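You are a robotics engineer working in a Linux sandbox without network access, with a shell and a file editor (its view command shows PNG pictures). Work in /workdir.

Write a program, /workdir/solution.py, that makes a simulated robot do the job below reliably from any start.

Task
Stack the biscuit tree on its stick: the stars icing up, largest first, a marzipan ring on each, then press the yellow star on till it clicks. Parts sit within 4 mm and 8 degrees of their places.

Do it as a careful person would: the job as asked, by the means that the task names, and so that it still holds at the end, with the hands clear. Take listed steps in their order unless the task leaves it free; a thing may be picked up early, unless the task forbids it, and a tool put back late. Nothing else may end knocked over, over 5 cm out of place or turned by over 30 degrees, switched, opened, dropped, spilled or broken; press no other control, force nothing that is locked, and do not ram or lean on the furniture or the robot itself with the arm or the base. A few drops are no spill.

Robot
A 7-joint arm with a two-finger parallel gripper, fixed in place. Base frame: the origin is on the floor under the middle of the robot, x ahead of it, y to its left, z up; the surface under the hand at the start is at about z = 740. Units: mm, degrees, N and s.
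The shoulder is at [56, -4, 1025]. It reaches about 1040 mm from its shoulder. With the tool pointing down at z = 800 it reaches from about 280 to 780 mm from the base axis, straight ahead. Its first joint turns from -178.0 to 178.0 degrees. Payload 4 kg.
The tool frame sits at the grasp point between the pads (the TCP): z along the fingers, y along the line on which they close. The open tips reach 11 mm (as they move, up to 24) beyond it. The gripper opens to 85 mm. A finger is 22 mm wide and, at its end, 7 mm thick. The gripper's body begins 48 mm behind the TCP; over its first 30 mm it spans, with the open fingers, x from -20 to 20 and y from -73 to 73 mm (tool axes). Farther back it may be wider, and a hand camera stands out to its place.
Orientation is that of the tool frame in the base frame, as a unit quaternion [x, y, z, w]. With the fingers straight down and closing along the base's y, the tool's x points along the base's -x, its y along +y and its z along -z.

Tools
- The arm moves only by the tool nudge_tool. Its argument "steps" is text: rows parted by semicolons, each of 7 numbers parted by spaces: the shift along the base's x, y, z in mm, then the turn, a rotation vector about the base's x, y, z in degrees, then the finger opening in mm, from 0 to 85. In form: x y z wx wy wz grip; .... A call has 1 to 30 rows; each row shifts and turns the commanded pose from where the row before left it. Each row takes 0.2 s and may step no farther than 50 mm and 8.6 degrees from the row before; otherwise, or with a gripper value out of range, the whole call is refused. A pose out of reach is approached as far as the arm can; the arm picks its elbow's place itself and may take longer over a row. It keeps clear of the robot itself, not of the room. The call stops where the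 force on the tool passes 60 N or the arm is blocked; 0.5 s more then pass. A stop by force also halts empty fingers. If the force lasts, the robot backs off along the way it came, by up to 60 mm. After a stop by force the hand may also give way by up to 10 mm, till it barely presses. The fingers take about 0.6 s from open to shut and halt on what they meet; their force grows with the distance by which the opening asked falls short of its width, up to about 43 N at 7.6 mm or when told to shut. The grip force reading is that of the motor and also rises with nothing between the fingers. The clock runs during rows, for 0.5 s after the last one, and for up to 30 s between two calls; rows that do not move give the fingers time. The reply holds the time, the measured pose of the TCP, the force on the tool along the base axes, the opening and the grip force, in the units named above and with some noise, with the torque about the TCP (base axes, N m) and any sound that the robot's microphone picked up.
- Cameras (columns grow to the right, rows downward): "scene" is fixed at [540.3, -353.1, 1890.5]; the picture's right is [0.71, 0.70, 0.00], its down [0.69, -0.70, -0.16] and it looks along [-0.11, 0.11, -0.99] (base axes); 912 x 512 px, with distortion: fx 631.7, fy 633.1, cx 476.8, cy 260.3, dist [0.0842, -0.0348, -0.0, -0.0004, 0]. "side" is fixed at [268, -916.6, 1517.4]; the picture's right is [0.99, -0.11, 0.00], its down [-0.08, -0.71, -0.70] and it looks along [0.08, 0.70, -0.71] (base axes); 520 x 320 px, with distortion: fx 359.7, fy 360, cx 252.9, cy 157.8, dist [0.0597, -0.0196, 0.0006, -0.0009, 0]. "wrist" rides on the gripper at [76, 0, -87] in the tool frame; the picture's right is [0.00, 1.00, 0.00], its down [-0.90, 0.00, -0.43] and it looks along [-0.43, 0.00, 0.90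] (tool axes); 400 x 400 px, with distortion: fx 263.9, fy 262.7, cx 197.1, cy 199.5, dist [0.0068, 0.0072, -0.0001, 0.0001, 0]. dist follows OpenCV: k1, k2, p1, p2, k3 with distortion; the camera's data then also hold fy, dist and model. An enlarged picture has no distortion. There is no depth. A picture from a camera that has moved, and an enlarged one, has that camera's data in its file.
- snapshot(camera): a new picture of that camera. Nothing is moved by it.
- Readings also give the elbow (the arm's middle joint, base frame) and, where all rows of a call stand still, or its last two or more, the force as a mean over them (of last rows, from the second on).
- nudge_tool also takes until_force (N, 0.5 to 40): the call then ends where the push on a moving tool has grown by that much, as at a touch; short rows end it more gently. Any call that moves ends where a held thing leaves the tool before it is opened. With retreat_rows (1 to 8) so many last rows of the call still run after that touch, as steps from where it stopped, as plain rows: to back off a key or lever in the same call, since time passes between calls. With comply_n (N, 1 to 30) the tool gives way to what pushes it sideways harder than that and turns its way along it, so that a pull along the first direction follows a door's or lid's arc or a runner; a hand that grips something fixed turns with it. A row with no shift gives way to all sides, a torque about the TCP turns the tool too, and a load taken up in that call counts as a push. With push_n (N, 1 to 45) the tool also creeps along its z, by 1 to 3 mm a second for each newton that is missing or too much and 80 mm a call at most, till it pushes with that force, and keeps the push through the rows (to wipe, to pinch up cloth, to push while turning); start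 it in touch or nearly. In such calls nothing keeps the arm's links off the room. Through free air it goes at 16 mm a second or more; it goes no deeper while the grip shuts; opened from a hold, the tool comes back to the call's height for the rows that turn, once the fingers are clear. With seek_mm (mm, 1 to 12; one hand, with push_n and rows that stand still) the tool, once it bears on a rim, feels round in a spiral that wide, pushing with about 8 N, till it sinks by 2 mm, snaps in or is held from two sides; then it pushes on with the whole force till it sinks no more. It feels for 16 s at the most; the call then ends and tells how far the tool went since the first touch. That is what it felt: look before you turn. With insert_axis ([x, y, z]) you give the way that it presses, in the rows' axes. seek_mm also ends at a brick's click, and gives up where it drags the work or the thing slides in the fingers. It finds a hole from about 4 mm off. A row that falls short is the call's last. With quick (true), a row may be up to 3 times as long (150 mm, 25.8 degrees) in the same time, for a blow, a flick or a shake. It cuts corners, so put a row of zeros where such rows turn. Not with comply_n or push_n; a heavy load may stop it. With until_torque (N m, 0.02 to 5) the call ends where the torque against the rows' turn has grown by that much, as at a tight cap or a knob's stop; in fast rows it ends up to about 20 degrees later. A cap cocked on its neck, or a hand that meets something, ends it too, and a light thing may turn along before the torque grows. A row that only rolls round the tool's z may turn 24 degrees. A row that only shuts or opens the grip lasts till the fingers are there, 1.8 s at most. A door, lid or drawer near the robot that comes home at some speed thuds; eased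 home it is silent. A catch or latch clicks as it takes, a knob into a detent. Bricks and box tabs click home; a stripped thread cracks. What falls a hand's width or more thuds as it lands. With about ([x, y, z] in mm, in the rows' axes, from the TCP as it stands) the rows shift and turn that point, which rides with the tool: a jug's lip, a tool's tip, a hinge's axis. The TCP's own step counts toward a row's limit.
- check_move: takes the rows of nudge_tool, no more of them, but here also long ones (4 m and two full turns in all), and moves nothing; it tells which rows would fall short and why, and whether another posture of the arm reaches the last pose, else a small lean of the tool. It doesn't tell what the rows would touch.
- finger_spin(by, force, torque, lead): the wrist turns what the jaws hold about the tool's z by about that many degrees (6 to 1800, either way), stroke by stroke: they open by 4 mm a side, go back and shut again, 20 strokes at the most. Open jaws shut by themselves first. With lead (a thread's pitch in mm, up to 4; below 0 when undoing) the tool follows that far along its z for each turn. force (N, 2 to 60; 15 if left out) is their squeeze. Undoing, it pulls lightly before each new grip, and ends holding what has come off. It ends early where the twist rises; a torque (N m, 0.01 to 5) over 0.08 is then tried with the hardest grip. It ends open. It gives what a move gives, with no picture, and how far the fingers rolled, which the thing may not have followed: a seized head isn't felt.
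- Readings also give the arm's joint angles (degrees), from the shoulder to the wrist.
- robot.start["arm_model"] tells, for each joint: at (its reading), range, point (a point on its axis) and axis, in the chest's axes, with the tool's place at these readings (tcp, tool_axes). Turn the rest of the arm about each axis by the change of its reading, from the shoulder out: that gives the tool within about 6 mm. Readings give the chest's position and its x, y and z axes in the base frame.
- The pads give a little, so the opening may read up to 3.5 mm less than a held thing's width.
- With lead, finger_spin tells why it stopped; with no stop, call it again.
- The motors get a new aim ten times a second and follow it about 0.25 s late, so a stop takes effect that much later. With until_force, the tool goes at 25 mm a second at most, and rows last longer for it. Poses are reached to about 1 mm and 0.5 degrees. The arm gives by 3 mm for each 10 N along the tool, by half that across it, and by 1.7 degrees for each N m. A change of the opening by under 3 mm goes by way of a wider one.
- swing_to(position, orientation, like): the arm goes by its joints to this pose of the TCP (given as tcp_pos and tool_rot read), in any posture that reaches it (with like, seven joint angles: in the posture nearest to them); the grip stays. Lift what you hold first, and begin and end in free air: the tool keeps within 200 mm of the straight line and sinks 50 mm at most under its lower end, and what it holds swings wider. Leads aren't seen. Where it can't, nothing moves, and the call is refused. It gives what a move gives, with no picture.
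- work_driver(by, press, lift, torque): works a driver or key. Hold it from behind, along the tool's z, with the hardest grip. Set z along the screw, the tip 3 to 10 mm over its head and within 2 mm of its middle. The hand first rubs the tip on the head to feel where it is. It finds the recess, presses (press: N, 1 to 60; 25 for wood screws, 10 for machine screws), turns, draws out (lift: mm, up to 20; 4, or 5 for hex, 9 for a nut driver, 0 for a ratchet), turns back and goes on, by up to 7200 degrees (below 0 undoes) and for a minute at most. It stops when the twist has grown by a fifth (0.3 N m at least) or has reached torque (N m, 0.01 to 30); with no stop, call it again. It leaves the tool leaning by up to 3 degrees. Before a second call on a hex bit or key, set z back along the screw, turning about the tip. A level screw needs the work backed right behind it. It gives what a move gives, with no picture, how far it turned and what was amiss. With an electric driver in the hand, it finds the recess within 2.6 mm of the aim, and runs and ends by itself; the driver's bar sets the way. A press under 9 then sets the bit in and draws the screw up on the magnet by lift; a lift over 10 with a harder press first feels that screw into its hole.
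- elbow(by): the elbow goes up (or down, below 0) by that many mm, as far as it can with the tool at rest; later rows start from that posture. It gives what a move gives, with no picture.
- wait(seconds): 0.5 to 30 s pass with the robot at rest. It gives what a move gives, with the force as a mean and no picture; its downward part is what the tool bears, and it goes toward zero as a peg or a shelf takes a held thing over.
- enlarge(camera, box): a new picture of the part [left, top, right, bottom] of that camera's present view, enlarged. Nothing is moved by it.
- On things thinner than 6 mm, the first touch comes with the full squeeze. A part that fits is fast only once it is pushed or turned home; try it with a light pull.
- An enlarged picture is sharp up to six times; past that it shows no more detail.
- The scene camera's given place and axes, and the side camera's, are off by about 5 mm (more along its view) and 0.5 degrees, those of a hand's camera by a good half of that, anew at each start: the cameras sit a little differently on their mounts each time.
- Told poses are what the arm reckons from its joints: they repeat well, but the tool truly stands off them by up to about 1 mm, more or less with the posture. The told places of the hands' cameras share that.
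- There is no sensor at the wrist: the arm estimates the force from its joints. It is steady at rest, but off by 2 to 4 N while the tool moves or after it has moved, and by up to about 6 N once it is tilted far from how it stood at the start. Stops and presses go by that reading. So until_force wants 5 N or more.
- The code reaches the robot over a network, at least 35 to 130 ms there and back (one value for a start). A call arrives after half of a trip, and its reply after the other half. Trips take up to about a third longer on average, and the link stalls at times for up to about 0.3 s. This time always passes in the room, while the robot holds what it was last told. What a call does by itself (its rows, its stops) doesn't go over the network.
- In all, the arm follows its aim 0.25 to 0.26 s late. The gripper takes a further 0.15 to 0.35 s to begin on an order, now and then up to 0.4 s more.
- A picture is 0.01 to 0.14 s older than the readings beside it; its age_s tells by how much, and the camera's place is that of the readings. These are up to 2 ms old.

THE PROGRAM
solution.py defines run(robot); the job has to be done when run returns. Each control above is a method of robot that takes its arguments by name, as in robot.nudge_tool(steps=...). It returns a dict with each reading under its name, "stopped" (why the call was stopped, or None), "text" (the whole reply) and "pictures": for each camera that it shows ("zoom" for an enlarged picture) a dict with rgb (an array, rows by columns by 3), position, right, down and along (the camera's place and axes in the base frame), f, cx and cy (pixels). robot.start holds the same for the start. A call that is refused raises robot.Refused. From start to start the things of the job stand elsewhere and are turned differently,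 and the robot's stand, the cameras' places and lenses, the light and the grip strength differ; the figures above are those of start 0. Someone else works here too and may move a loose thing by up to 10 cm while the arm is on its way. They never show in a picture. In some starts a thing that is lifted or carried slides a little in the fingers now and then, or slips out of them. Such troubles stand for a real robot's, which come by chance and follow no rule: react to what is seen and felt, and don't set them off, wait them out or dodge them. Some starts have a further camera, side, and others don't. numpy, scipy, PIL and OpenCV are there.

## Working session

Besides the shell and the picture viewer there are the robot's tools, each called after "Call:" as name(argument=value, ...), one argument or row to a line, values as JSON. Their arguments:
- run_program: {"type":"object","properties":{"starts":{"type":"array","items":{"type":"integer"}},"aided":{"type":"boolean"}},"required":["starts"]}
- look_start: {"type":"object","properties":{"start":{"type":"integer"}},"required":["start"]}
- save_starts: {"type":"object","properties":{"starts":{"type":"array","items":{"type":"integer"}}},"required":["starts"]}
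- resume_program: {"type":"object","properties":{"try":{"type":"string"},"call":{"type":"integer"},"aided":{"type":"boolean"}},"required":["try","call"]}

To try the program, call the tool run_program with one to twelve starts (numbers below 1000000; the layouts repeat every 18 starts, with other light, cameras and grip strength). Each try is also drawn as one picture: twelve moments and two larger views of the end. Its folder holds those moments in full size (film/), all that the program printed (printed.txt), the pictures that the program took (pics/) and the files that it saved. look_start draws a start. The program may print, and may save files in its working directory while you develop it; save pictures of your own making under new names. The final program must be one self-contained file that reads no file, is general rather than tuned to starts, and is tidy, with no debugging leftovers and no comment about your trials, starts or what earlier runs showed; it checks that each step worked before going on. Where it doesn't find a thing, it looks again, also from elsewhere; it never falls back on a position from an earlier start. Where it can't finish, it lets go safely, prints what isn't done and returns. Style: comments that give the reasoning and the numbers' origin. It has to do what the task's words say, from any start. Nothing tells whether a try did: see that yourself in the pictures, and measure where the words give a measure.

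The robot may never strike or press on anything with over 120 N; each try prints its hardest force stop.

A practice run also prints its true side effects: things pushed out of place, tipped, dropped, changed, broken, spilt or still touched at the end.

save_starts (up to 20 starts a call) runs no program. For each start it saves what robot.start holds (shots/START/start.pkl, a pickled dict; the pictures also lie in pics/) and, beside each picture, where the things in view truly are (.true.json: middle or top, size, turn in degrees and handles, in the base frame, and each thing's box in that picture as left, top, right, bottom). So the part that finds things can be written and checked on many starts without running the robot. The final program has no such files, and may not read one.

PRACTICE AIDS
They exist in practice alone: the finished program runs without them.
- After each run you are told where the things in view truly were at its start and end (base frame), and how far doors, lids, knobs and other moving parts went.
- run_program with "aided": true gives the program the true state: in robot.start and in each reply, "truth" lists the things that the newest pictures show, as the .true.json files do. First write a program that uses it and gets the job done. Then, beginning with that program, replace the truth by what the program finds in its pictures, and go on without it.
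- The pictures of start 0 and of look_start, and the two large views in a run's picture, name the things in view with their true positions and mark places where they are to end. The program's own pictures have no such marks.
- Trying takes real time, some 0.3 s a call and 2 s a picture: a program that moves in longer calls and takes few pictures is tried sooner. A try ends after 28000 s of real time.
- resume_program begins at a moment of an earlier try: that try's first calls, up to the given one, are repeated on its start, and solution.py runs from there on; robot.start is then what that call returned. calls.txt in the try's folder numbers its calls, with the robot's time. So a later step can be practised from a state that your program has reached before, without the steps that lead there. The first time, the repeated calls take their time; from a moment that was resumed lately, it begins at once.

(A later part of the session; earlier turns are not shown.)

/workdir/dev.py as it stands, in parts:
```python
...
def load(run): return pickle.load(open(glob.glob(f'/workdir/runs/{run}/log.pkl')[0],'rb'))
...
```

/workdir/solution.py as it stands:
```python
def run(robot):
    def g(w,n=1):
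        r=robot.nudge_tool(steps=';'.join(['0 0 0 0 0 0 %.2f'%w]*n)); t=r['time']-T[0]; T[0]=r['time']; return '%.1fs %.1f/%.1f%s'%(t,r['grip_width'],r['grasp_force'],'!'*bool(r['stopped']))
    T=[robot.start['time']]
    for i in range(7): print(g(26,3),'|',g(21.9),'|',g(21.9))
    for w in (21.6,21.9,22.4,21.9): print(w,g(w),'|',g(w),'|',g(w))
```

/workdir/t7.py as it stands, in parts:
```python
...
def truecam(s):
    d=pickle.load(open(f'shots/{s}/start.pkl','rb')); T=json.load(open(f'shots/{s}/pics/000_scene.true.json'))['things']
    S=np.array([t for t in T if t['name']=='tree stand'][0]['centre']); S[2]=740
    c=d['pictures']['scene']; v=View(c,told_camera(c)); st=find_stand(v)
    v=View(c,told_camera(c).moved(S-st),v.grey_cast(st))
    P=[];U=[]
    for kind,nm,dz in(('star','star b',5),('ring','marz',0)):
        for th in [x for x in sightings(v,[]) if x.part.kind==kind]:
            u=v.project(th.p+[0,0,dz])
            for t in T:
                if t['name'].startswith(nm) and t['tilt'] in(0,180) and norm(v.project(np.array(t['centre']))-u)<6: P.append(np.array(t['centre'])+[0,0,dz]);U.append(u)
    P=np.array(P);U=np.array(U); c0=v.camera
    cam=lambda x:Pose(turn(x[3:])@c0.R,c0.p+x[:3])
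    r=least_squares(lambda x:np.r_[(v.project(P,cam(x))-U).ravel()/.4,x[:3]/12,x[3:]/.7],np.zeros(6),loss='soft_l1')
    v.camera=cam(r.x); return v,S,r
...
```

```bash
cd /workdir && cat devwrap.py && cat show.sh ctx.sh dev.py && ls runs runs/014* | head -60 && cat x1.py | head -40; cat state3.py | head -40
```

```text
# ======== development wrapper (not part of the final file)
import pickle as _pk, traceback as _tb, time as _time
np.set_printoptions(precision=1, suppress=True, linewidth=220)
_D = dict(truth=None, views=[], n=0, out=open('dev.txt', 'w'), job=None)
def _p(*a):
    j = _D['job']; print('%5.0f #%d' % (j.hand.reading['time'] if j else 0, _D['n']), *a, file=_D['out'], flush=True)
class _Robot:
    def __init__(s, r): s.r = r; s.start = r.start; s.Refused = r.Refused
    def __getattr__(s, name):
        def f(**kw):
            _D['n'] += 1
            try: r = getattr(s.r, name)(**kw)
            except s.r.Refused as e: _p('REFUSED', name, e); raise
            if r.get('pictures'): _D['truth'] = r.get('truth')
            if 'tcp_pos' in r:
                x = [l for l in r['text'].split('\n') if l.split(':')[0] not in ('time','tcp_pos','tool_rot','force','moment','grip_width','grasp_force','joint angles','elbow','chest position','chest axes',"joints allow a turn about the tool's z of") and 'mean' not in l]
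                _p('   .', name[:5], r['tcp_pos'], 'F', r['force'], 'g', r['grip_width'], r['grasp_force'], np.round(r['joint angles']).astype(int), '!!' * bool(x), *x)
            return r
        return f
_vi = View.__init__
def _vinit(s, picture, camera, cast=(0, 0)):
    _vi(s, picture, camera, cast); s._a = (picture, camera, cast); s._fits = []; s._truth = _D['truth']
View.__init__ = _vinit
_fit = fit
def fit(view, shape, guess, cov, search, slack=2.5):
    f = _fit(view, shape, guess, cov, search, slack); view._fits.append((shape, guess, cov, search, slack, f)); return f
def _keep(cls, name):
    g = getattr(cls, name)
    def f(s, *a, **k):
        v = g(s, *a, **k); v._name = '%d_%s_%d' % (len(_D['views']), _tb.extract_stack()[-2].name, _D['job'].room.stacked); _D['views'].append(v)
        for o in _D['views'][-6:-5]:
            if 'calib' not in o._name: o.colours = {}; o.rgb = o.redness = o.yellowness = None
        return v
    setattr(cls, name, f)
_keep(Hand, 'look'); _keep(Job, 'overview')
def _tell(v):
    o = [v._name]
    for col in dict.fromkeys(x[0][0][0] for x in v._fits):
        fs = [x for x in v._fits if x[0][0][0] == col]; sh, g, _, _, _, f = max(fs, key=lambda x: x[-1].match)
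        o.append('%s n%d m%.2f p%s d%s tilt%.1f' % (col, len(fs), f.match, f.pose.p, f.pose.p - g.p, angle_between(UP, f.pose.R[:, 2] * np.sign(f.pose.R[2, 2]))))
        T = [t for t in v._truth or [] if t['name'][:4] == dict(green='star', cream='marz', yellow='suga', wood='tree', baked='star', red='tree')[col]]
        if T:
            c = [np.array(t['centre']) + [0, 0, 93 * (col == 'wood') - 94 * (col == 'red')] for t in T]; i = np.argmin(norm(np.array(c) - f.pose.p)); o.append('ERR%s t%d' % (f.pose.p - c[i], T[i]['tilt']))
    return ' '.join(o)
def _trace(name, after):
    g = getattr(Job, name)
    def f(s, *a, **k):
        try: r = g(s, *a, **k)
        except Mishap as e: _p('MISHAP', name, e, '|', _tell(_D['views'][-1])); raise
        _p(name, after(s, r, *a)); return r
    setattr(Job, name, f)
_last = lambda s, r, *a: _tell(_D['views'][-1])
for _n in ('inspect', 'reach_for', 'take', 'sight', 'over_tip'): _trace(_n, _last)
_trace('sees_seated', lambda s, r, *a: '%s %s' % (r, _tell(_D['views'][-1])))
_trace('calibrate', lambda s, r, *a: '%s %s tip %s\n%s' % (s.hand.mount.p - CAMERA_P, turn_of(CAMERA_R.T @ s.hand.mount.R).round(2).tolist(), s.room.tip, '\n'.join(_tell(v) for v in _D['views'] if 'calib' in v._name)))
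_trace('take_stock', lambda s, r, *a: '%d boards %d clutter ' % (len(s.room.boards), len(s.room.clutter)) + ' '.join('%s%d%s%.1f' % (t.part.kind[0], t.part.size, t.p[:2].astype(int), t.strength) for t in s.room.things))
for _n in ('free_hand', 'set_down', 'add'):
    if hasattr(Job, _n): _trace(_n, lambda s, r, *a: r)
_pg = plan_grasp
def plan_grasp(room, thing, pose, *a):
    r = _pg(room, thing, pose, *a)
    _p('plan', thing.part.kind, thing.part.size, r and 'cost %.1f lean %.0f width %.0f q%s' % (r[0].cost, angle_between(-UP, r[0].hold.R[:, 2]) * -np.sign(r[0].hold.R[2, 0]), r[0].width, joints_for(r[1] @ r[0].hold).round()))
    return r
_ji = Job.__init__
def _jinit(s, robot): _ji(s, robot); _D['job'] = s
Job.__init__ = _jinit
_run = run
def run(robot):
    t0 = _time.time(); c0 = _time.process_time()
    try: _run(_Robot(robot))
    except Exception: _p(_tb.format_exc()); print(_tb.format_exc()[-700:])
    P = lambda p: (p.R, p.p)
    _pk.dump([dict(name=v._name, picture=v._a[0], camera=P(v.camera), cast=v._a[2], tool=P(getattr(v, 'tool', Pose())), hidden=np.packbits(v.hidden), truth=v._truth,
                   fits=[(sh, P(g), c, se, sl, P(f.pose), f.match) for sh, g, c, se, sl, f in v._fits]) for v in _D['views']], open('log.pkl', 'wb'))
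    print('stacked', _D['job'].room.stacked, 'real %.0f cpu %.0f' % (_time.time() - t0, _time.process_time() - c0))
_trace('aim_from_above', lambda s, r, part, seen, aim: '%s %s' % ((r - aim).round(1), _tell(_D['views'][-1]) if part in LARGE_STARS else ''))
_trace('mark_tip', lambda s, r: '%s %s' % (s.scene_shift, _tell(_D['views'][-1])))
#!/bin/sh
# show.sh RUN : the unusual events of a run
for f in /workdir/runs/$1/dev.txt; do echo "== $f"; grep -E 'MISHAP|REFUSED|!!|False|Traceback|Error|  File|set_down|free_hand| calibrate ' $f | cut -c1-${2:-210}; done
#!/bin/sh
# ctx.sh RUN pattern before after [nth]
n=$(grep -nE "$2" /workdir/runs/$1/dev.txt | sed -n "${5:-1}p" | cut -d: -f1); echo "-- $1 line $n"
sed -n "$((n-$3)),$((n+$4))p" /workdir/runs/$1/dev.txt | sed -E 's/(cream|green|yellow) n/n/; s/\[[ 0-9-]{20,}\]//; s/^ *[0-9]+ (#[0-9]+) +(\. )?/\1 /; s/; the commanded.*//; s/stopped in //; s/  +/ /g; s/\[ /[/g' | cut -c1-${W:-135}
import glob,pickle,json,sys,time
for f in sorted(glob.glob('/workdir/src/[a-z]_*.py')): exec(compile(open(f).read(),f,'exec'))
from mont import mont
np.set_printoptions(precision=2,suppress=True,linewidth=200)
def draw(view,shape,pose,k=2,im=None):
    if im is None: im=cv2.resize(view.rgb[:,:,::-1].astype('u1'),None,fx=k,fy=k)
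    P,n,e,ok=find_edges(view,shape,pose,4); uv=view.project(P); m=np.abs(((e-uv)*n).sum(1))
    for u,o,d in zip(uv,ok,m): cv2.circle(im,tuple(int(x) for x in (u+.5)*k),2,(255,0,0) if o and d<max(1,.25*view.scale(pose.p)) else (255,0,255),-1)
    return im
def load(run): return pickle.load(open(glob.glob(f'/workdir/runs/{run}/log.pkl')[0],'rb'))
def view_of(e):
    v=View(e['picture'],Pose(*e['camera']),e['cast']); v.tool=Pose(*e['tool']); v.hidden=np.unpackbits(e['hidden'])[:v.hidden.size].reshape(v.hidden.shape).copy(); return v
def overlay(e):
    v=view_of(e); im=cv2.resize(np.ascontiguousarray(e['picture']['rgb'][:,:,::-1]),None,fx=2,fy=2)
    cv2.drawContours(im,[c*2 for c in cv2.findContours(v.hidden,1,1)[0]],-1,(0,0,255),1)
    for col in dict.fromkeys(x[0][0][0] for x in e['fits']):
        f=max([x for x in e['fits'] if x[0][0][0]==col],key=lambda x:x[-1]); draw(v,f[0],Pose(*f[5]),im=im)
    return im
if __name__=='__main__':
    # python3 dev.py RUN cols size indices/substring...
    L=load(sys.argv[1]); sel=[e for i,e in enumerate(L) if any((a==str(i)) if a.isdigit() else (i in range(*map(int,a.split('-'))) if a[0].isdigit() else a in e['name']) for a in sys.argv[4:])]
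    mont([overlay(e) for e in sel],int(sys.argv[2]),int(sys.argv[3]),names=[e['name'] for e in sel])
runs:
002_start0
003_start0
004_start0
005_start12
006_start12
007_start0
007_start12
007_start7
008_start12
009_start12
010_start12
011_start1
011_start12
011_start2
011_start3
012_start3
013_start3
014_start1
014_start3
014_start4
014_start5
014_start6
014_start7
015_start1

runs/014_start1:
calls.txt
dev.txt
film
film.png
log.pkl
pics
printed.txt
solution.py

runs/014_start3:
calls.txt
dev.txt
film
film.png
log.pkl
pics
printed.txt
solution.py

runs/014_start4:
calls.txt
dev.txt
film
film.png
log.pkl
pics
printed.txt
solution.py

runs/014_start5:
calls.txt
dev.txt
film

def _state(robot):
    R=_Robot(robot); r=robot.wait(seconds=.5); r['pictures']={c:robot.snapshot(camera=c)['pictures'][c] for c in ('wrist','scene')}; R.start=r
    j=Job(R); j.hold=Pose([[-0.8680864673731489, -0.38057405233102826, 0.31875113337533467], [-0.3582681886157896, 0.9247464357709192, 0.12841363594363947], [-0.3436348722924134, -0.0027242309672307332, -0.9391074430070939]],[-38.81619629131484, -22.008503570064136, 18.086301031748008]); j.hand.mount=Pose([[-0.004612129850803231, -0.9025198033243831, -0.4306500175750482], [0.9999818295797577, -0.0024906942764574766, -0.005489713320455386], [0.0038819574523541204, -0.4306675117539292, 0.9025148915657015]],[77.40310297727405, -1.830949785219218, -86.71193661018242]); j.hand.cast=[0.06998395919799805, 0.0005726814270019531]; j.scene_cast=[0.048786163330078125, -0.01733255386352539]; j.scene_shift=np.array([2.919970814396038, 4.005464215635243, 0.0]); j.room.tip=np.array([624.8,-100.2,926.9]); j.hand.opening=52.0
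    return j
def _scene(j,p,r):
    w=View(j.robot.start['pictures']['scene'],told_camera(j.robot.start['pictures']['scene']).moved(j.scene_shift)); u=w.project(p); k=int(r*w.scale(p))
    pic=j.robot.enlarge(camera='scene',box=[int(u[0])-k,int(u[1])-k,int(u[0])+k,int(u[1])+k])['pictures']['zoom']
    v=View(pic,told_camera(pic).moved(j.scene_shift),j.scene_cast); v._name='%d_scene'%len(_D['views']); v.tool=j.hand.measured(); _D['views'].append(v)
    v.hide([v.tool(q) for q in finger_pieces(j.hand.reading['grip_width'])+body_pieces()]); return v
def _run(R):
    j=_state(R.r); h=j.hand; part=STARS[0]; start=j.room.tip+5*UP
    np.set_printoptions(precision=2)
    al=unit((h.aim@h.mount).R[:,2]*[1,1,0]); ac=np.cross(UP,al); B=np.array([al,ac,UP])
    for a,c in ((0,0),(-1,0),(1,0),(-2,0),(0,1.5),(0,-1.5),(2,0)):
        s=start+a*al+c*ac
        h.move(j.level_hold(s+3*UP),step=12); v=j.sight(part); p0=v.tool@j.hold.inv()
        sv=_scene(j,s,62); f=fit(sv,shape_of(part),p0,spread([8,8,.5],1),12)
        for dz in (5,):
            ok=h.through([j.level_hold(s-dz*UP)],step=4,until_force=7); v=j.sight(part); p=v.tool@j.hold.inv()
            print(a,c,'above',B@(p0.p-start),'scene',B@(f.pose.p-p0.p),'m%.2f'%f.match,ok,'then',B@(p.p-start),'tilt %.1f'%angle_between(UP,p.R[:,2]))
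        h.move(h.aim.moved(12*UP),step=4); j.sight(part)
    h.move(h.aim.moved(10*UP-100*al)); sv=_scene(j,start,62); print(find_tip(sv,j.room.tip,spread([8,8,.3],.1),150)[0])

def _state(robot):
    R=_Robot(robot); r=robot.wait(seconds=.5); r['pictures']={c:robot.snapshot(camera=c)['pictures'][c] for c in ('wrist','scene')}; R.start=r
    j=Job(R); j.hold=Pose([[-0.8680864673731489, -0.38057405233102826, 0.31875113337533467], [-0.3582681886157896, 0.9247464357709192, 0.12841363594363947], [-0.3436348722924134, -0.0027242309672307332, -0.9391074430070939]],[-38.81619629131484, -22.008503570064136, 18.086301031748008]); j.hand.mount=Pose([[-0.004612129850803231, -0.9025198033243831, -0.4306500175750482], [0.9999818295797577, -0.0024906942764574766, -0.005489713320455386], [0.0038819574523541204, -0.4306675117539292, 0.9025148915657015]],[77.40310297727405, -1.830949785219218, -86.71193661018242]); j.hand.cast=[0.06998395919799805, 0.0005726814270019531]; j.scene_cast=[0.048786163330078125, -0.01733255386352539]; j.scene_shift=np.array([2.919970814396038, 4.005464215635243, 0.0]); j.room.tip=np.array([624.8,-100.2,926.9]); j.hand.opening=52.0
    return j
```

```bash
cd /workdir && awk '/def sight\(self/,/def sees_seated/' runs/011_start2/solution.py | head -130; grep -n "unsure" runs/011_start2/solution.py
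```

```text
    def sight(self, part):
        """Measure anew how the part sits in the fingers. Returns the picture, which also shows the stick's tip."""
        hand = self.hand
        if not hand.holds():
            raise Mishap("it slipped out of the fingers")
        middle = (hand.aim @ self.hold.inv()).p
        near = [ball(self.room.tip - 8 * UP, 14)] if norm(self.room.tip - middle) < 80 else []
        view = hand.look(np.vstack([ball(middle, part.size / 2 + 8)] + near))
        guess = view.tool @ self.hold.inv()
        # The pads centre a part and square it; it can only slide along them and swing between them.
        best = fit(view, shape_of(part), guess, spread([1.0, 1.0, 1.0], [1.5, 3, 1.5], view.tool.R), 0, slack=3.5)
        for swing in (0, -15, 15, -30, 30, -50, 50, -75, 75):
            if best.match > 0.75:
                break
            swung = view.tool @ Pose(ry(swing), (np.eye(3) - ry(swing)) @ [5, 0, 15]) @ self.hold.inv()
            found = fit(view, shape_of(part), swung, spread([6, 1.5, 6], [3, 12, 3], view.tool.R), 12)
            best = found if found.match > best.match + 0.05 else best
        if best.match < 0.45:
            raise Mishap("it can't be made out in the fingers")
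        self.hold = best.pose.inv() @ view.tool
        view.hide([best.pose(piece) for piece in shape_of(part)[-1][1]])
        return view

    def level_hold(self, p):
        """The tool's pose that has the held part level, with its middle at p and its heading as it is."""
        R = self.hand.aim.R @ self.hold.R.T
        return Pose(tipping(R[:, 2], UP) @ R, p) @ self.hold

    def carry(self, part, low, high):
        """Bring the part level to high, turned so that the arm can lower it from there to low."""
        now = joints_for(self.hand.aim)
        ways = placings(self.room, self.hold, self.hand.reading["grip_width"], low, high)
        if not ways:
            raise Mishap("the arm can't put it there the way it is held")
        _, yaw, _ = min(ways, key=lambda way: way[0] + travel(now, way[2]))
        self.go(Pose(rz(yaw), high) @ self.hold, part)

    def over_tip(self, part):
        """Hold the part over the stick, high enough to see both. Returns where its middle is as it meets the tip."""
        hand, room = self.hand, self.room
        room.follow_stand(self.overview())
        for _ in range(5):
            if not can_seat(room, part, self.hold, hand.reading["grip_width"]):
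                raise Mishap("it is held so that it can't go down the stick")
            hover = room.tip + UP * (part.height / 2 + 0.35 * part.size + 6)
            self.carry(part, room.seat(part), hover)
            view = self.sight(part)
            # Measured in one picture, the part and the tip share the errors of the camera and the arm.
            tip, _ = find_tip(view, room.tip, spread([1.5, 1.5, 0.6], 0.1), min(40, room.bare()))
            if tip is None or norm(tip.pose.p - room.tip) > 2.5:
                tip, _ = find_tip(view, room.tip, spread([10, 10, 0.3], 0.1), min(40, room.bare()))
            if tip is None:
                if not room.follow_stand(hand.look()) and not room.follow_stand(self.overview()):
                    raise Mishap("the stick's tip can't be made out")
                continue
            room.tip = np.r_[tip.pose.p[:2], room.tip[2]]
            if norm(turn_of(self.level_hold(hover).R @ hand.aim.R.T)) < 8 and norm((room.tip - hover)[:2]) < 4:
                return tip.pose.p + UP * part.height / 2
        raise Mishap("it doesn't keep still over the stick")

    def enter(self, part):
        """Put the part's hole over the stick's tip. Returns where the stick's axis is."""
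        hand = self.hand
        # What the camera judges worst is distance, so after a miss the aim is tried nearer and farther.
        for farther in (0, 0, -2, 2):
            start = self.over_tip(part) + farther * unit((hand.aim @ hand.mount).R[:, 2] * [1, 1, 0])
            before = self.hold
            hand.move(self.level_hold(start + 8 * UP), step=12)
            # 5 mm down, the hole is past the tip's cone. A miss shows as a stop, or as the part pushed up in the fingers.
            entered = hand.through([self.level_hold(start - 5 * UP)], step=4, until_force=7)
            self.sight(part)
            if entered and (before @ self.hold.inv()).p[2] < 2.5:
                return start[:2]
            hand.move(hand.aim.moved(20 * UP), step=8)
        raise Mishap("it doesn't go on the stick")

    def thread(self, part):
        hand, axis = self.hand, self.enter(part)
        for _ in range(4):
            seat = self.room.seat(part)[2] + 1 + overhang(part, self.hold, hand.reading["grip_width"])
            if hand.through([self.level_hold([*axis, seat])], until_force=8) or (hand.aim @ self.hold.inv()).p[2] < seat + 3:
                return self.let_go()
            self.sight(part)
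        raise Mishap("it jams on the stick")

    def press_on(self):
        hand, axis = self.hand, self.enter(TOPPER)
        home = self.level_hold([*axis, self.room.seat(TOPPER)[2]])
        # The arm gives, so each millimetre that it is sent too deep adds 1.5 to 3 N.
        for depth in (0, 4, 8, 12):
            hand.through([home.moved(-depth * UP)], step=3)
            self.clicked = "snap" in hand.reading["text"] or "click" in hand.reading["text"]
            if self.clicked:
                hand.through([home.moved(-5 * UP)], step=3)
                hand.through([Pose(home.R, [*home.p[:2], hand.measured().p[2]])], step=3)
                return self.let_go()
        raise Mishap("it didn't click")

    def let_go(self):
        self.hand.grip(self.hand.reading["grip_width"] + FINGER_ROOM)
        self.hold = None
        self.hand.through([self.hand.aim.moved(30 * approach(self.hand.aim))], step=10)

    def sees_seated(self, part):
394:    unsure = np.outer(ray, ray) * 0.01 ** 2
396:    prior, swell = np.linalg.inv(block_diag(cov + unsure, (0.4 + 0.04 * scale) ** 2)), 0.0
418:    pose = pose.moved(-(unsure @ prior[:6, :6] @ (drift + step)[:6])[:3])
```

```bash
cd /workdir && grep -hE "^ *[0-9]+ #[0-9]+ sight .*cream" runs/011_*/dev.txt | sed -E 's/^ *[0-9]+ #[0-9]+ sight //; s/  +/ /g' | cut -c1-130 | head -24; echo; grep -hE "aim_from_above .*green" runs/014_*/dev.txt | sed -E 's/^ *[0-9]+ #[0-9]+ //; s/  +/ /g'| cut -c1-140 | head -20; grep -hE "mark_tip" runs/014_*/dev.txt | sed -E 's/^ *[0-9]+ #[0-9]+ //; s/  +/ /g'| cut -c1-140 | head -20
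```

```text
22_sight_1 cream n1 m0.91 p[ 595.3 -300.9 946.7] d[-0.2 -0.7 -1.2] tilt2.1 ERR[ 0.3 -0.9 -1.3] t0
23_sight_1 cream n1 m0.98 p[ 594.9 -302.4 928.7] d[-0. -0.9 -0.3] tilt0.5 ERR[ 0.9 -2.4 -1.3] t2
58_sight_3 cream n1 m0.92 p[ 596.7 -299.8 946.7] d[ 1.1 0.8 -0.6] tilt1.6 ERR[ 0.7 -0.8 -0.3] t180
59_sight_3 cream n1 m0.99 p[ 595.8 -300.5 927.2] d[ 0.8 0.8 -0.4] tilt0.1 ERR[ 0.8 -0.5 -0.8] t178
80_sight_5 cream n1 m0.97 p[ 594.6 -301.1 947. ] d[-0.5 -0.9 -1.3] tilt2.0 ERR[ 0.6 -0.1 -1. ] t0
81_sight_5 cream n1 m0.98 p[ 595.5 -301.8 929. ] d[-0.3 -1. -0.5] tilt0.6 ERR[ 0.5 -1.8 -1. ] t2
31_sight_1 cream n1 m0.93 p[ 543.2 -256.7 949.4] d[0.9 0.9 0.2] tilt2.0 ERR[1.2 1.3 0.4] t0
32_sight_1 cream n1 m0.97 p[ 542.7 -256. 929.2] d[ 0.6 0.6 -0.3] tilt0.2 ERR[1.7 2. 0.2] t2
54_sight_3 cream n1 m0.91 p[ 542.3 -257.8 948. ] d[-0.3 -1.2 0. ] tilt1.3 ERR[ 0.3 -0.8 0. ] t0
55_sight_3 cream n1 m0.96 p[ 542.4 -258.4 928.4] d[-0.3 -0.9 -0.4] tilt0.5 ERR[ 0.4 -1.4 -0.6] t1
68_sight_5 cream n1 m0.93 p[ 541.9 -257.9 947.1] d[-0.3 -1.4 -0.3] tilt2.3 ERR[0.9 0.1 0.1] t0
69_sight_5 cream n1 m0.98 p[ 542.3 -258.5 927.4] d[-0.3 -1.1 -0.5] tilt0.5 ERR[ 0.3 -1.5 -0.6] t2
82_sight_7 cream n1 m0.95 p[ 542.5 -257.7 947.1] d[-0.2 -1. -0.7] tilt1.6 ERR[0.5 0.3 0.1] t0
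83_sight_7 cream n1 m0.96 p[ 542.7 -257.2 928.5] d[-0.2 -0.8 -0.3] tilt2.4 ERR[ 0.7 -0.2 -0.5] t1
96_sight_9 cream n1 m0.98 p[ 542.7 -257.4 947.6] d[-0.5 -1.1 -0.5] tilt2.1 ERR[ 0.7 -0.4 -0.4] t0
97_sight_9 cream n1 m0.96 p[ 542.2 -258.3 928.5] d[-0.5 -0.7 -0.5] tilt0.3 ERR[ 0.2 -1.3 -0.5] t2
110_sight_11 cream n1 m0.98 p[ 543.3 -255.8 947.1] d[ 0.7 0.7 -0.6] tilt2.3 ERR[1.3 1.2 0.1] t0
111_sight_11 cream n1 m0.96 p[ 542.8 -256.4 928. ] d[ 0.5 0.5 -0.4] tilt0.8 ERR[1.8 1.6 0. ] t2
124_sight_13 cream n1 m0.98 p[ 542.6 -257.6 947.6] d[-0.6 -1.1 -0.3] tilt2.0 ERR[ 0.6 -0.6 0.6] t0
125_sight_13 cream n1 m0.97 p[ 542.5 -258.2 928.8] d[-0.5 -0.8 -0.5] tilt0.4 ERR[ 0.5 -1.2 -0.2] t2
24_sight_1 cream n1 m0.97 p[ 609.6 -116.3 947.2] d[ 0.6 1.3 -0.2] tilt2.0 ERR[-0.4 -0.3 -0.8] t180
25_sight_1 cream n1 m0.93 p[ 609.4 -116.2 927.5] d[ 0.5 1. -0.4] tilt0.8 ERR[ 0.4 -0.2 -1.5] t179
63_sight_3 cream n1 m0.96 p[ 609. -118. 946.7] d[ 0.1 -0.9 -0.5] tilt1.1 ERR[ 0. -1. -1.3] t0
64_sight_3 cream n1 m0.88 p[ 608.7 -117.2 927.1] d[-0. -0.7 -0.3] tilt0.3 ERR[-0.3 -2.2 -0.9] t1

aim_from_above [-0.3 -1.5] 19_aim_from_above_0 green n1 m0.98 p[ 595. -300.1 933.6] d[ 0.1 1.1 -0. ] tilt0.3 ERR[ 1. -0.1 -1.4] t0
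aim_from_above [0.4 0.4] 96_aim_from_above_2 green n1 m0.96 p[ 594.8 -300.9 933.9] d[-0.7 -0.2 -0. ] tilt0.5 ERR[ 0.8 0.1 -2.1] t0
aim_from_above [0.4 0.6] 21_aim_from_above_0 green n1 m0.87 p[ 623.8 -101.2 934.9] d[ 0.5 -0.4 0. ] tilt0.4 ERR[-0.2 -0.2 -1.1] t0
aim_from_above [-0.3 -0.4] 92_aim_from_above_2 green n1 m0.90 p[624.1 -99.1 935.7] d[-0.2 -0.1 0. ] tilt0.7 ERR[-0.9 -0.1 -0.3] t0
aim_from_above [-0.4 -1.1] 136_aim_from_above_4 green n1 m0.82 p[623.6 -98.8 934.5] d[0.4 1.1 0. ] tilt0.6 ERR[-0.4 1.2 -1.5] t0
aim_from_above [ 0.8 -1.1] 164_aim_from_above_6 green n1 m0.85 p[623.2 -98.5 934.9] d[-0.8 1.1 0. ] tilt0.9 ERR[-0.8 2.5 -1.1] t0
aim_from_above [-0.2 -1.7] 21_aim_from_above_0 green n1 m0.94 p[ 538.3 -291.4 935.3] d[ 0.2 1.8 -0. ] tilt0.6 ERR[-1.7 0.6 -1.7] t0
aim_from_above [1.6 1.4] 19_aim_from_above_0 green n1 m0.90 p[ 631.9 -173.4 934.7] d[-1.6 -1.1 -0. ] tilt0.3 ERR[-0.1 0.6 -1.3] t0
aim_from_above [0.6 1. ] 53_aim_from_above_2 green n1 m0.89 p[ 633.4 -173.3 934.9] d[-0.9 -1. -0. ] tilt0.5 ERR[-0.6 -0.3 -1.1] t0
aim_from_above [0.4 0.5] 79_aim_from_above_4 green n1 m0.92 p[ 631.7 -174.4 934.7] d[-0.4 -0.8 -0. ] tilt0.4 ERR[-1.3 -1.4 -1.3] t0
aim_from_above [1. 1.5] 135_aim_from_above_6 green n1 m0.93 p[ 632.9 -174.6 934.6] d[-1.6 -2.1 -0. ] tilt0.4 ERR[-1.1 -0.6 -1.4] t0
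aim_from_above [ 0. -0.5] 21_aim_from_above_0 green n1 m0.93 p[ 612.8 -215.4 933.9] d[-0.2 0.5 0. ] tilt0.3 ERR[ 0.8 -0.4 -1.1] t0
aim_from_above [0.6 0.3] 91_aim_from_above_2 green n1 m0.86 p[ 611.3 -215.5 935.1] d[-0.6 -1.1 -0. ] tilt0.5 ERR[ 0.3 -0.5 -1.9] t0
aim_from_above [0.4 0.3] 21_aim_from_above_0 green n1 m0.94 p[ 578.6 -247.5 935.1] d[-0.5 0. 0. ] tilt0.2 ERR[-0.4 1.5 0.1] t0
aim_from_above [-0.2 -0.5] 123_aim_from_above_2 green n1 m0.90 p[ 579.8 -246.1 934.2] d[-0.2 1.4 0. ] tilt0.1 ERR[-0.2 1.9 0.2] t1
mark_tip [5.8 5.6 0. ] 10_mark_tip_0 wood n2 m0.85 p[ 595.6 -301.4 926.6] d[ 1.7 -0.5 -0. ] tilt0.2 ERR[ 2.6 -0.4 -0.4] t0
mark_tip [5.8 5.5 0. ] 16_mark_tip_0 wood n2 m0.82 p[ 594. -300.8 926.6] d[-0. 0.1 0. ] tilt0.2 ERR[ 1. 0.2 -0.4] t0
mark_tip [5.8 5.9 0. ] 93_mark_tip_2 wood n2 m0.84 p[ 594. -300.9 926.6] d[ 0. -0.4 -0. ] tilt0.2 ERR[ 1. 0.1 -0.4] t0
mark_tip [ 3.3 2.5 -0. ] 12_mark_tip_0 wood n2 m0.81 p[624.7 -98.7 926.9] d[-0.3 1.5 0. ] tilt0.2 ERR[-0.3 1.3 -0.1] t0
mark_tip [ 3.4 2.5 -0. ] 18_mark_tip_0 wood n2 m0.81 p[ 624.9 -100.2 926.9] d[-0.1 0. 0. ] tilt0.2 ERR[-0.1 -0.2 -0.1] t0
mark_tip [ 3.1 2.8 -0. ] 89_mark_tip_2 wood n2 m0.79 p[ 625. -100.2 926.9] d[ 0.3 -0.3 0. ] tilt0.2 ERR[-0. -0.2 -0.1] t0
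mark_tip [ 3.6 3.6 -0. ] 131_mark_tip_4 wood n2 m0.71 p[ 624.1 -100.7 926.9] d[-0.6 -0.8 0. ] tilt0.2 ERR[-0.9 0.3 -0.1] t0
mark_tip [ 3.4 4.7 -0. ] 159_mark_tip_6 wood n2 m0.74 p[ 625. -101.1 926.9] d[ 0.3 -1.1 0. ] tilt0.2 ERR[ 1. -0.1 -0.1] t0
mark_tip [10.1 8. 0. ] 12_mark_tip_0 wood n2 m0.73 p[ 540.7 -290.5 927. ] d[1. 2.2 0. ] tilt0.1 ERR[-0.3 2.5 0. ] t0
mark_tip [10.2 8.1 0. ] 18_mark_tip_0 wood n2 m0.80 p[ 539.7 -292.8 927. ] d[-0. -0.1 -0. ] tilt0.3 ERR[-1.3 0.2 0. ] t0
mark_tip [6.1 2.4 0. ] 10_mark_tip_0 wood n2 m0.83 p[ 636.1 -173.9 927.3] d[ 2.2 -1. 0. ] tilt0.4 ERR[ 1.1 -0.9 0.3] t0
mark_tip [6.1 2.4 0. ] 16_mark_tip_0 wood n2 m0.74 p[ 623.5 -157.9 927.3] d[-10.4 15. -0. ] tilt0.0 ERR[-11.5 15.1 0.3] t0
mark_tip [6.2 2.2 0. ] 50_mark_tip_2 wood n2 m0.80 p[ 633.9 -172.8 927.3] d[-0.1 0.2 0. ] tilt0.3 ERR[-1.1 0.2 0.3] t0
mark_tip [5.8 1.5 0. ] 76_mark_tip_4 wood n2 m0.77 p[ 634. -172.9 927.3] d[0.4 0.8 0. ] tilt0.3 ERR[-1. 0.1 0.3] t0
mark_tip [5.8 1.5 0. ] 132_mark_tip_6 wood n2 m0.60 p[ 634. -175. 927.3] d[ 0.2 -2.3 0. ] tilt0.1 ERR[-1. -2. 0.3] t0
mark_tip [ 3.7 -15.6 -0. ] 12_mark_tip_0 wood n2 m0.82 p[ 613.7 -217.6 926.8] d[ 2. -1.7 0. ] tilt0.2 ERR[ 1.7 -1.6 -0.2] t0
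mark_tip [ 3.7 -15.5 -0. ] 18_mark_tip_0 wood n2 m0.78 p[ 611.7 -216. 926.8] d[-0. -0.1 0. ] tilt0.2 ERR[-0.3 0. -0.2] t0
mark_tip [ 3.7 -15.5 -0. ] 88_mark_tip_2 wood n2 m0.68 p[ 611.8 -216. 926.8] d[ 0.1 -0.3 0. ] tilt0.1 ERR[-0.2 0. -0.2] t0
mark_tip [-4.8 -0.2 0. ] 12_mark_tip_0 wood n2 m0.88 p[ 578.6 -247.5 927.4] d[-0.7 0.4 0. ] tilt0.1 ERR[-0.4 1.5 0.4] t0
mark_tip [-4.8 -0.2 0. ] 18_mark_tip_0 wood n2 m0.89 p[ 579.3 -247.9 927.4] d[ 0. -0. 0.] tilt0.2 ERR[0.3 1.1 0.4] t0
```

```bash
cd /workdir && sed -n 50,58p runs/014_start3/calls.txt | cut -c1-260; python3 - <<'E'
import pickle,glob,numpy as np
np.set_printoptions(precision=0,suppress=True)
for f in sorted(glob.glob('shots/*/start.pkl'),key=lambda f:int(f.split('/')[1]))[:20]:
    s=pickle.load(open(f,'rb')); p=s['pictures']['scene']
    import json
    t=json.load(open(glob.glob(f.replace('start.pkl','pics/*scene.true.json'))[0]))
    t=t if isinstance(t,list) else t['things']
    st=[x for x in t if x['name'].startswith('tree')][0]; c=np.array(st['centre'])+[0,0,93]; d=np.array(p['position'])-c
    print(f.split('/')[1],np.array(p['position']),c,'off-vertical %.0f bearing %.0f'%(np.degrees(np.arctan2(np.hypot(*d[:2]),d[2])),np.degrees(np.arctan2(d[1],d[0]))),p['rgb'].shape,round(p['f']))
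E
```

```text
50 73.7 s nudge_tool
51 73.8 s enlarge
52 75.4 s nudge_tool
53 75.5 s enlarge
54 77.1 s nudge_tool
55 77.1 s enlarge
56 78.5 s nudge_tool
57 78.6 s enlarge
58 80.0 s nudge_tool
0 [ 540. -353. 1890.] [ 581. -171.  927.] off-vertical 11 bearing -103 (512, 912, 3) 632
1 [ 423.  -96. 1830.] [ 593. -301.  927.] off-vertical 16 bearing 130 (512, 912, 3) 608
2 [ 496.   69. 2180.] [ 610. -116.  927.] off-vertical 10 bearing 122 (512, 912, 3) 693
3 [ 842. -295. 1794.] [ 625. -100.  927.] off-vertical 19 bearing -42 (512, 912, 3) 598
4 [ 523. -500. 1830.] [ 541. -293.  927.] off-vertical 13 bearing -95 (512, 912, 3) 606
5 [ 471.   83. 1869.] [ 635. -173.  927.] off-vertical 18 bearing 123 (512, 912, 3) 504
6 [ 546.  -12. 2224.] [ 612. -216.  927.] off-vertical 9 bearing 108 (512, 912, 3) 620
7 [ 379. -333. 1863.] [ 562. -200.  927.] off-vertical 14 bearing -144 (512, 912, 3) 601
8 [ 376.  178. 2223.] [ 612. -145.  927.] off-vertical 17 bearing 126 (512, 912, 3) 693
9 [ 730. -402. 1817.] [ 589. -152.  927.] off-vertical 18 bearing -61 (512, 912, 3) 644
10 [ 219. -493. 1861.] [ 362. -481.  927.] off-vertical 9 bearing -175 (512, 912, 3) 619
11 [ 480. -501. 2218.] [ 579. -183.  927.] off-vertical 14 bearing -107 (512, 912, 3) 693
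12 [ 629. -408. 1804.] [ 542. -258.  927.] off-vertical 11 bearing -60 (512, 912, 3) 599
13 [ 599.  241. 1813.] [441. 270. 927.] off-vertical 10 bearing -10 (512, 912, 3) 625
14 [ 349. -446. 1821.] [ 569. -273.  927.] off-vertical 17 bearing -142 (512, 912, 3) 466
15 [ 721. -392. 1779.] [ 460. -155.  927.] off-vertical 22 bearing -42 (512, 912, 3) 519
16 [ 679. -424. 1821.] [ 576. -322.  927.] off-vertical 9 bearing -45 (512, 912, 3) 559
17 [ 832.  382. 2074.] [444. 409. 927.] off-vertical 19 bearing -4 (512, 912, 3) 693
```

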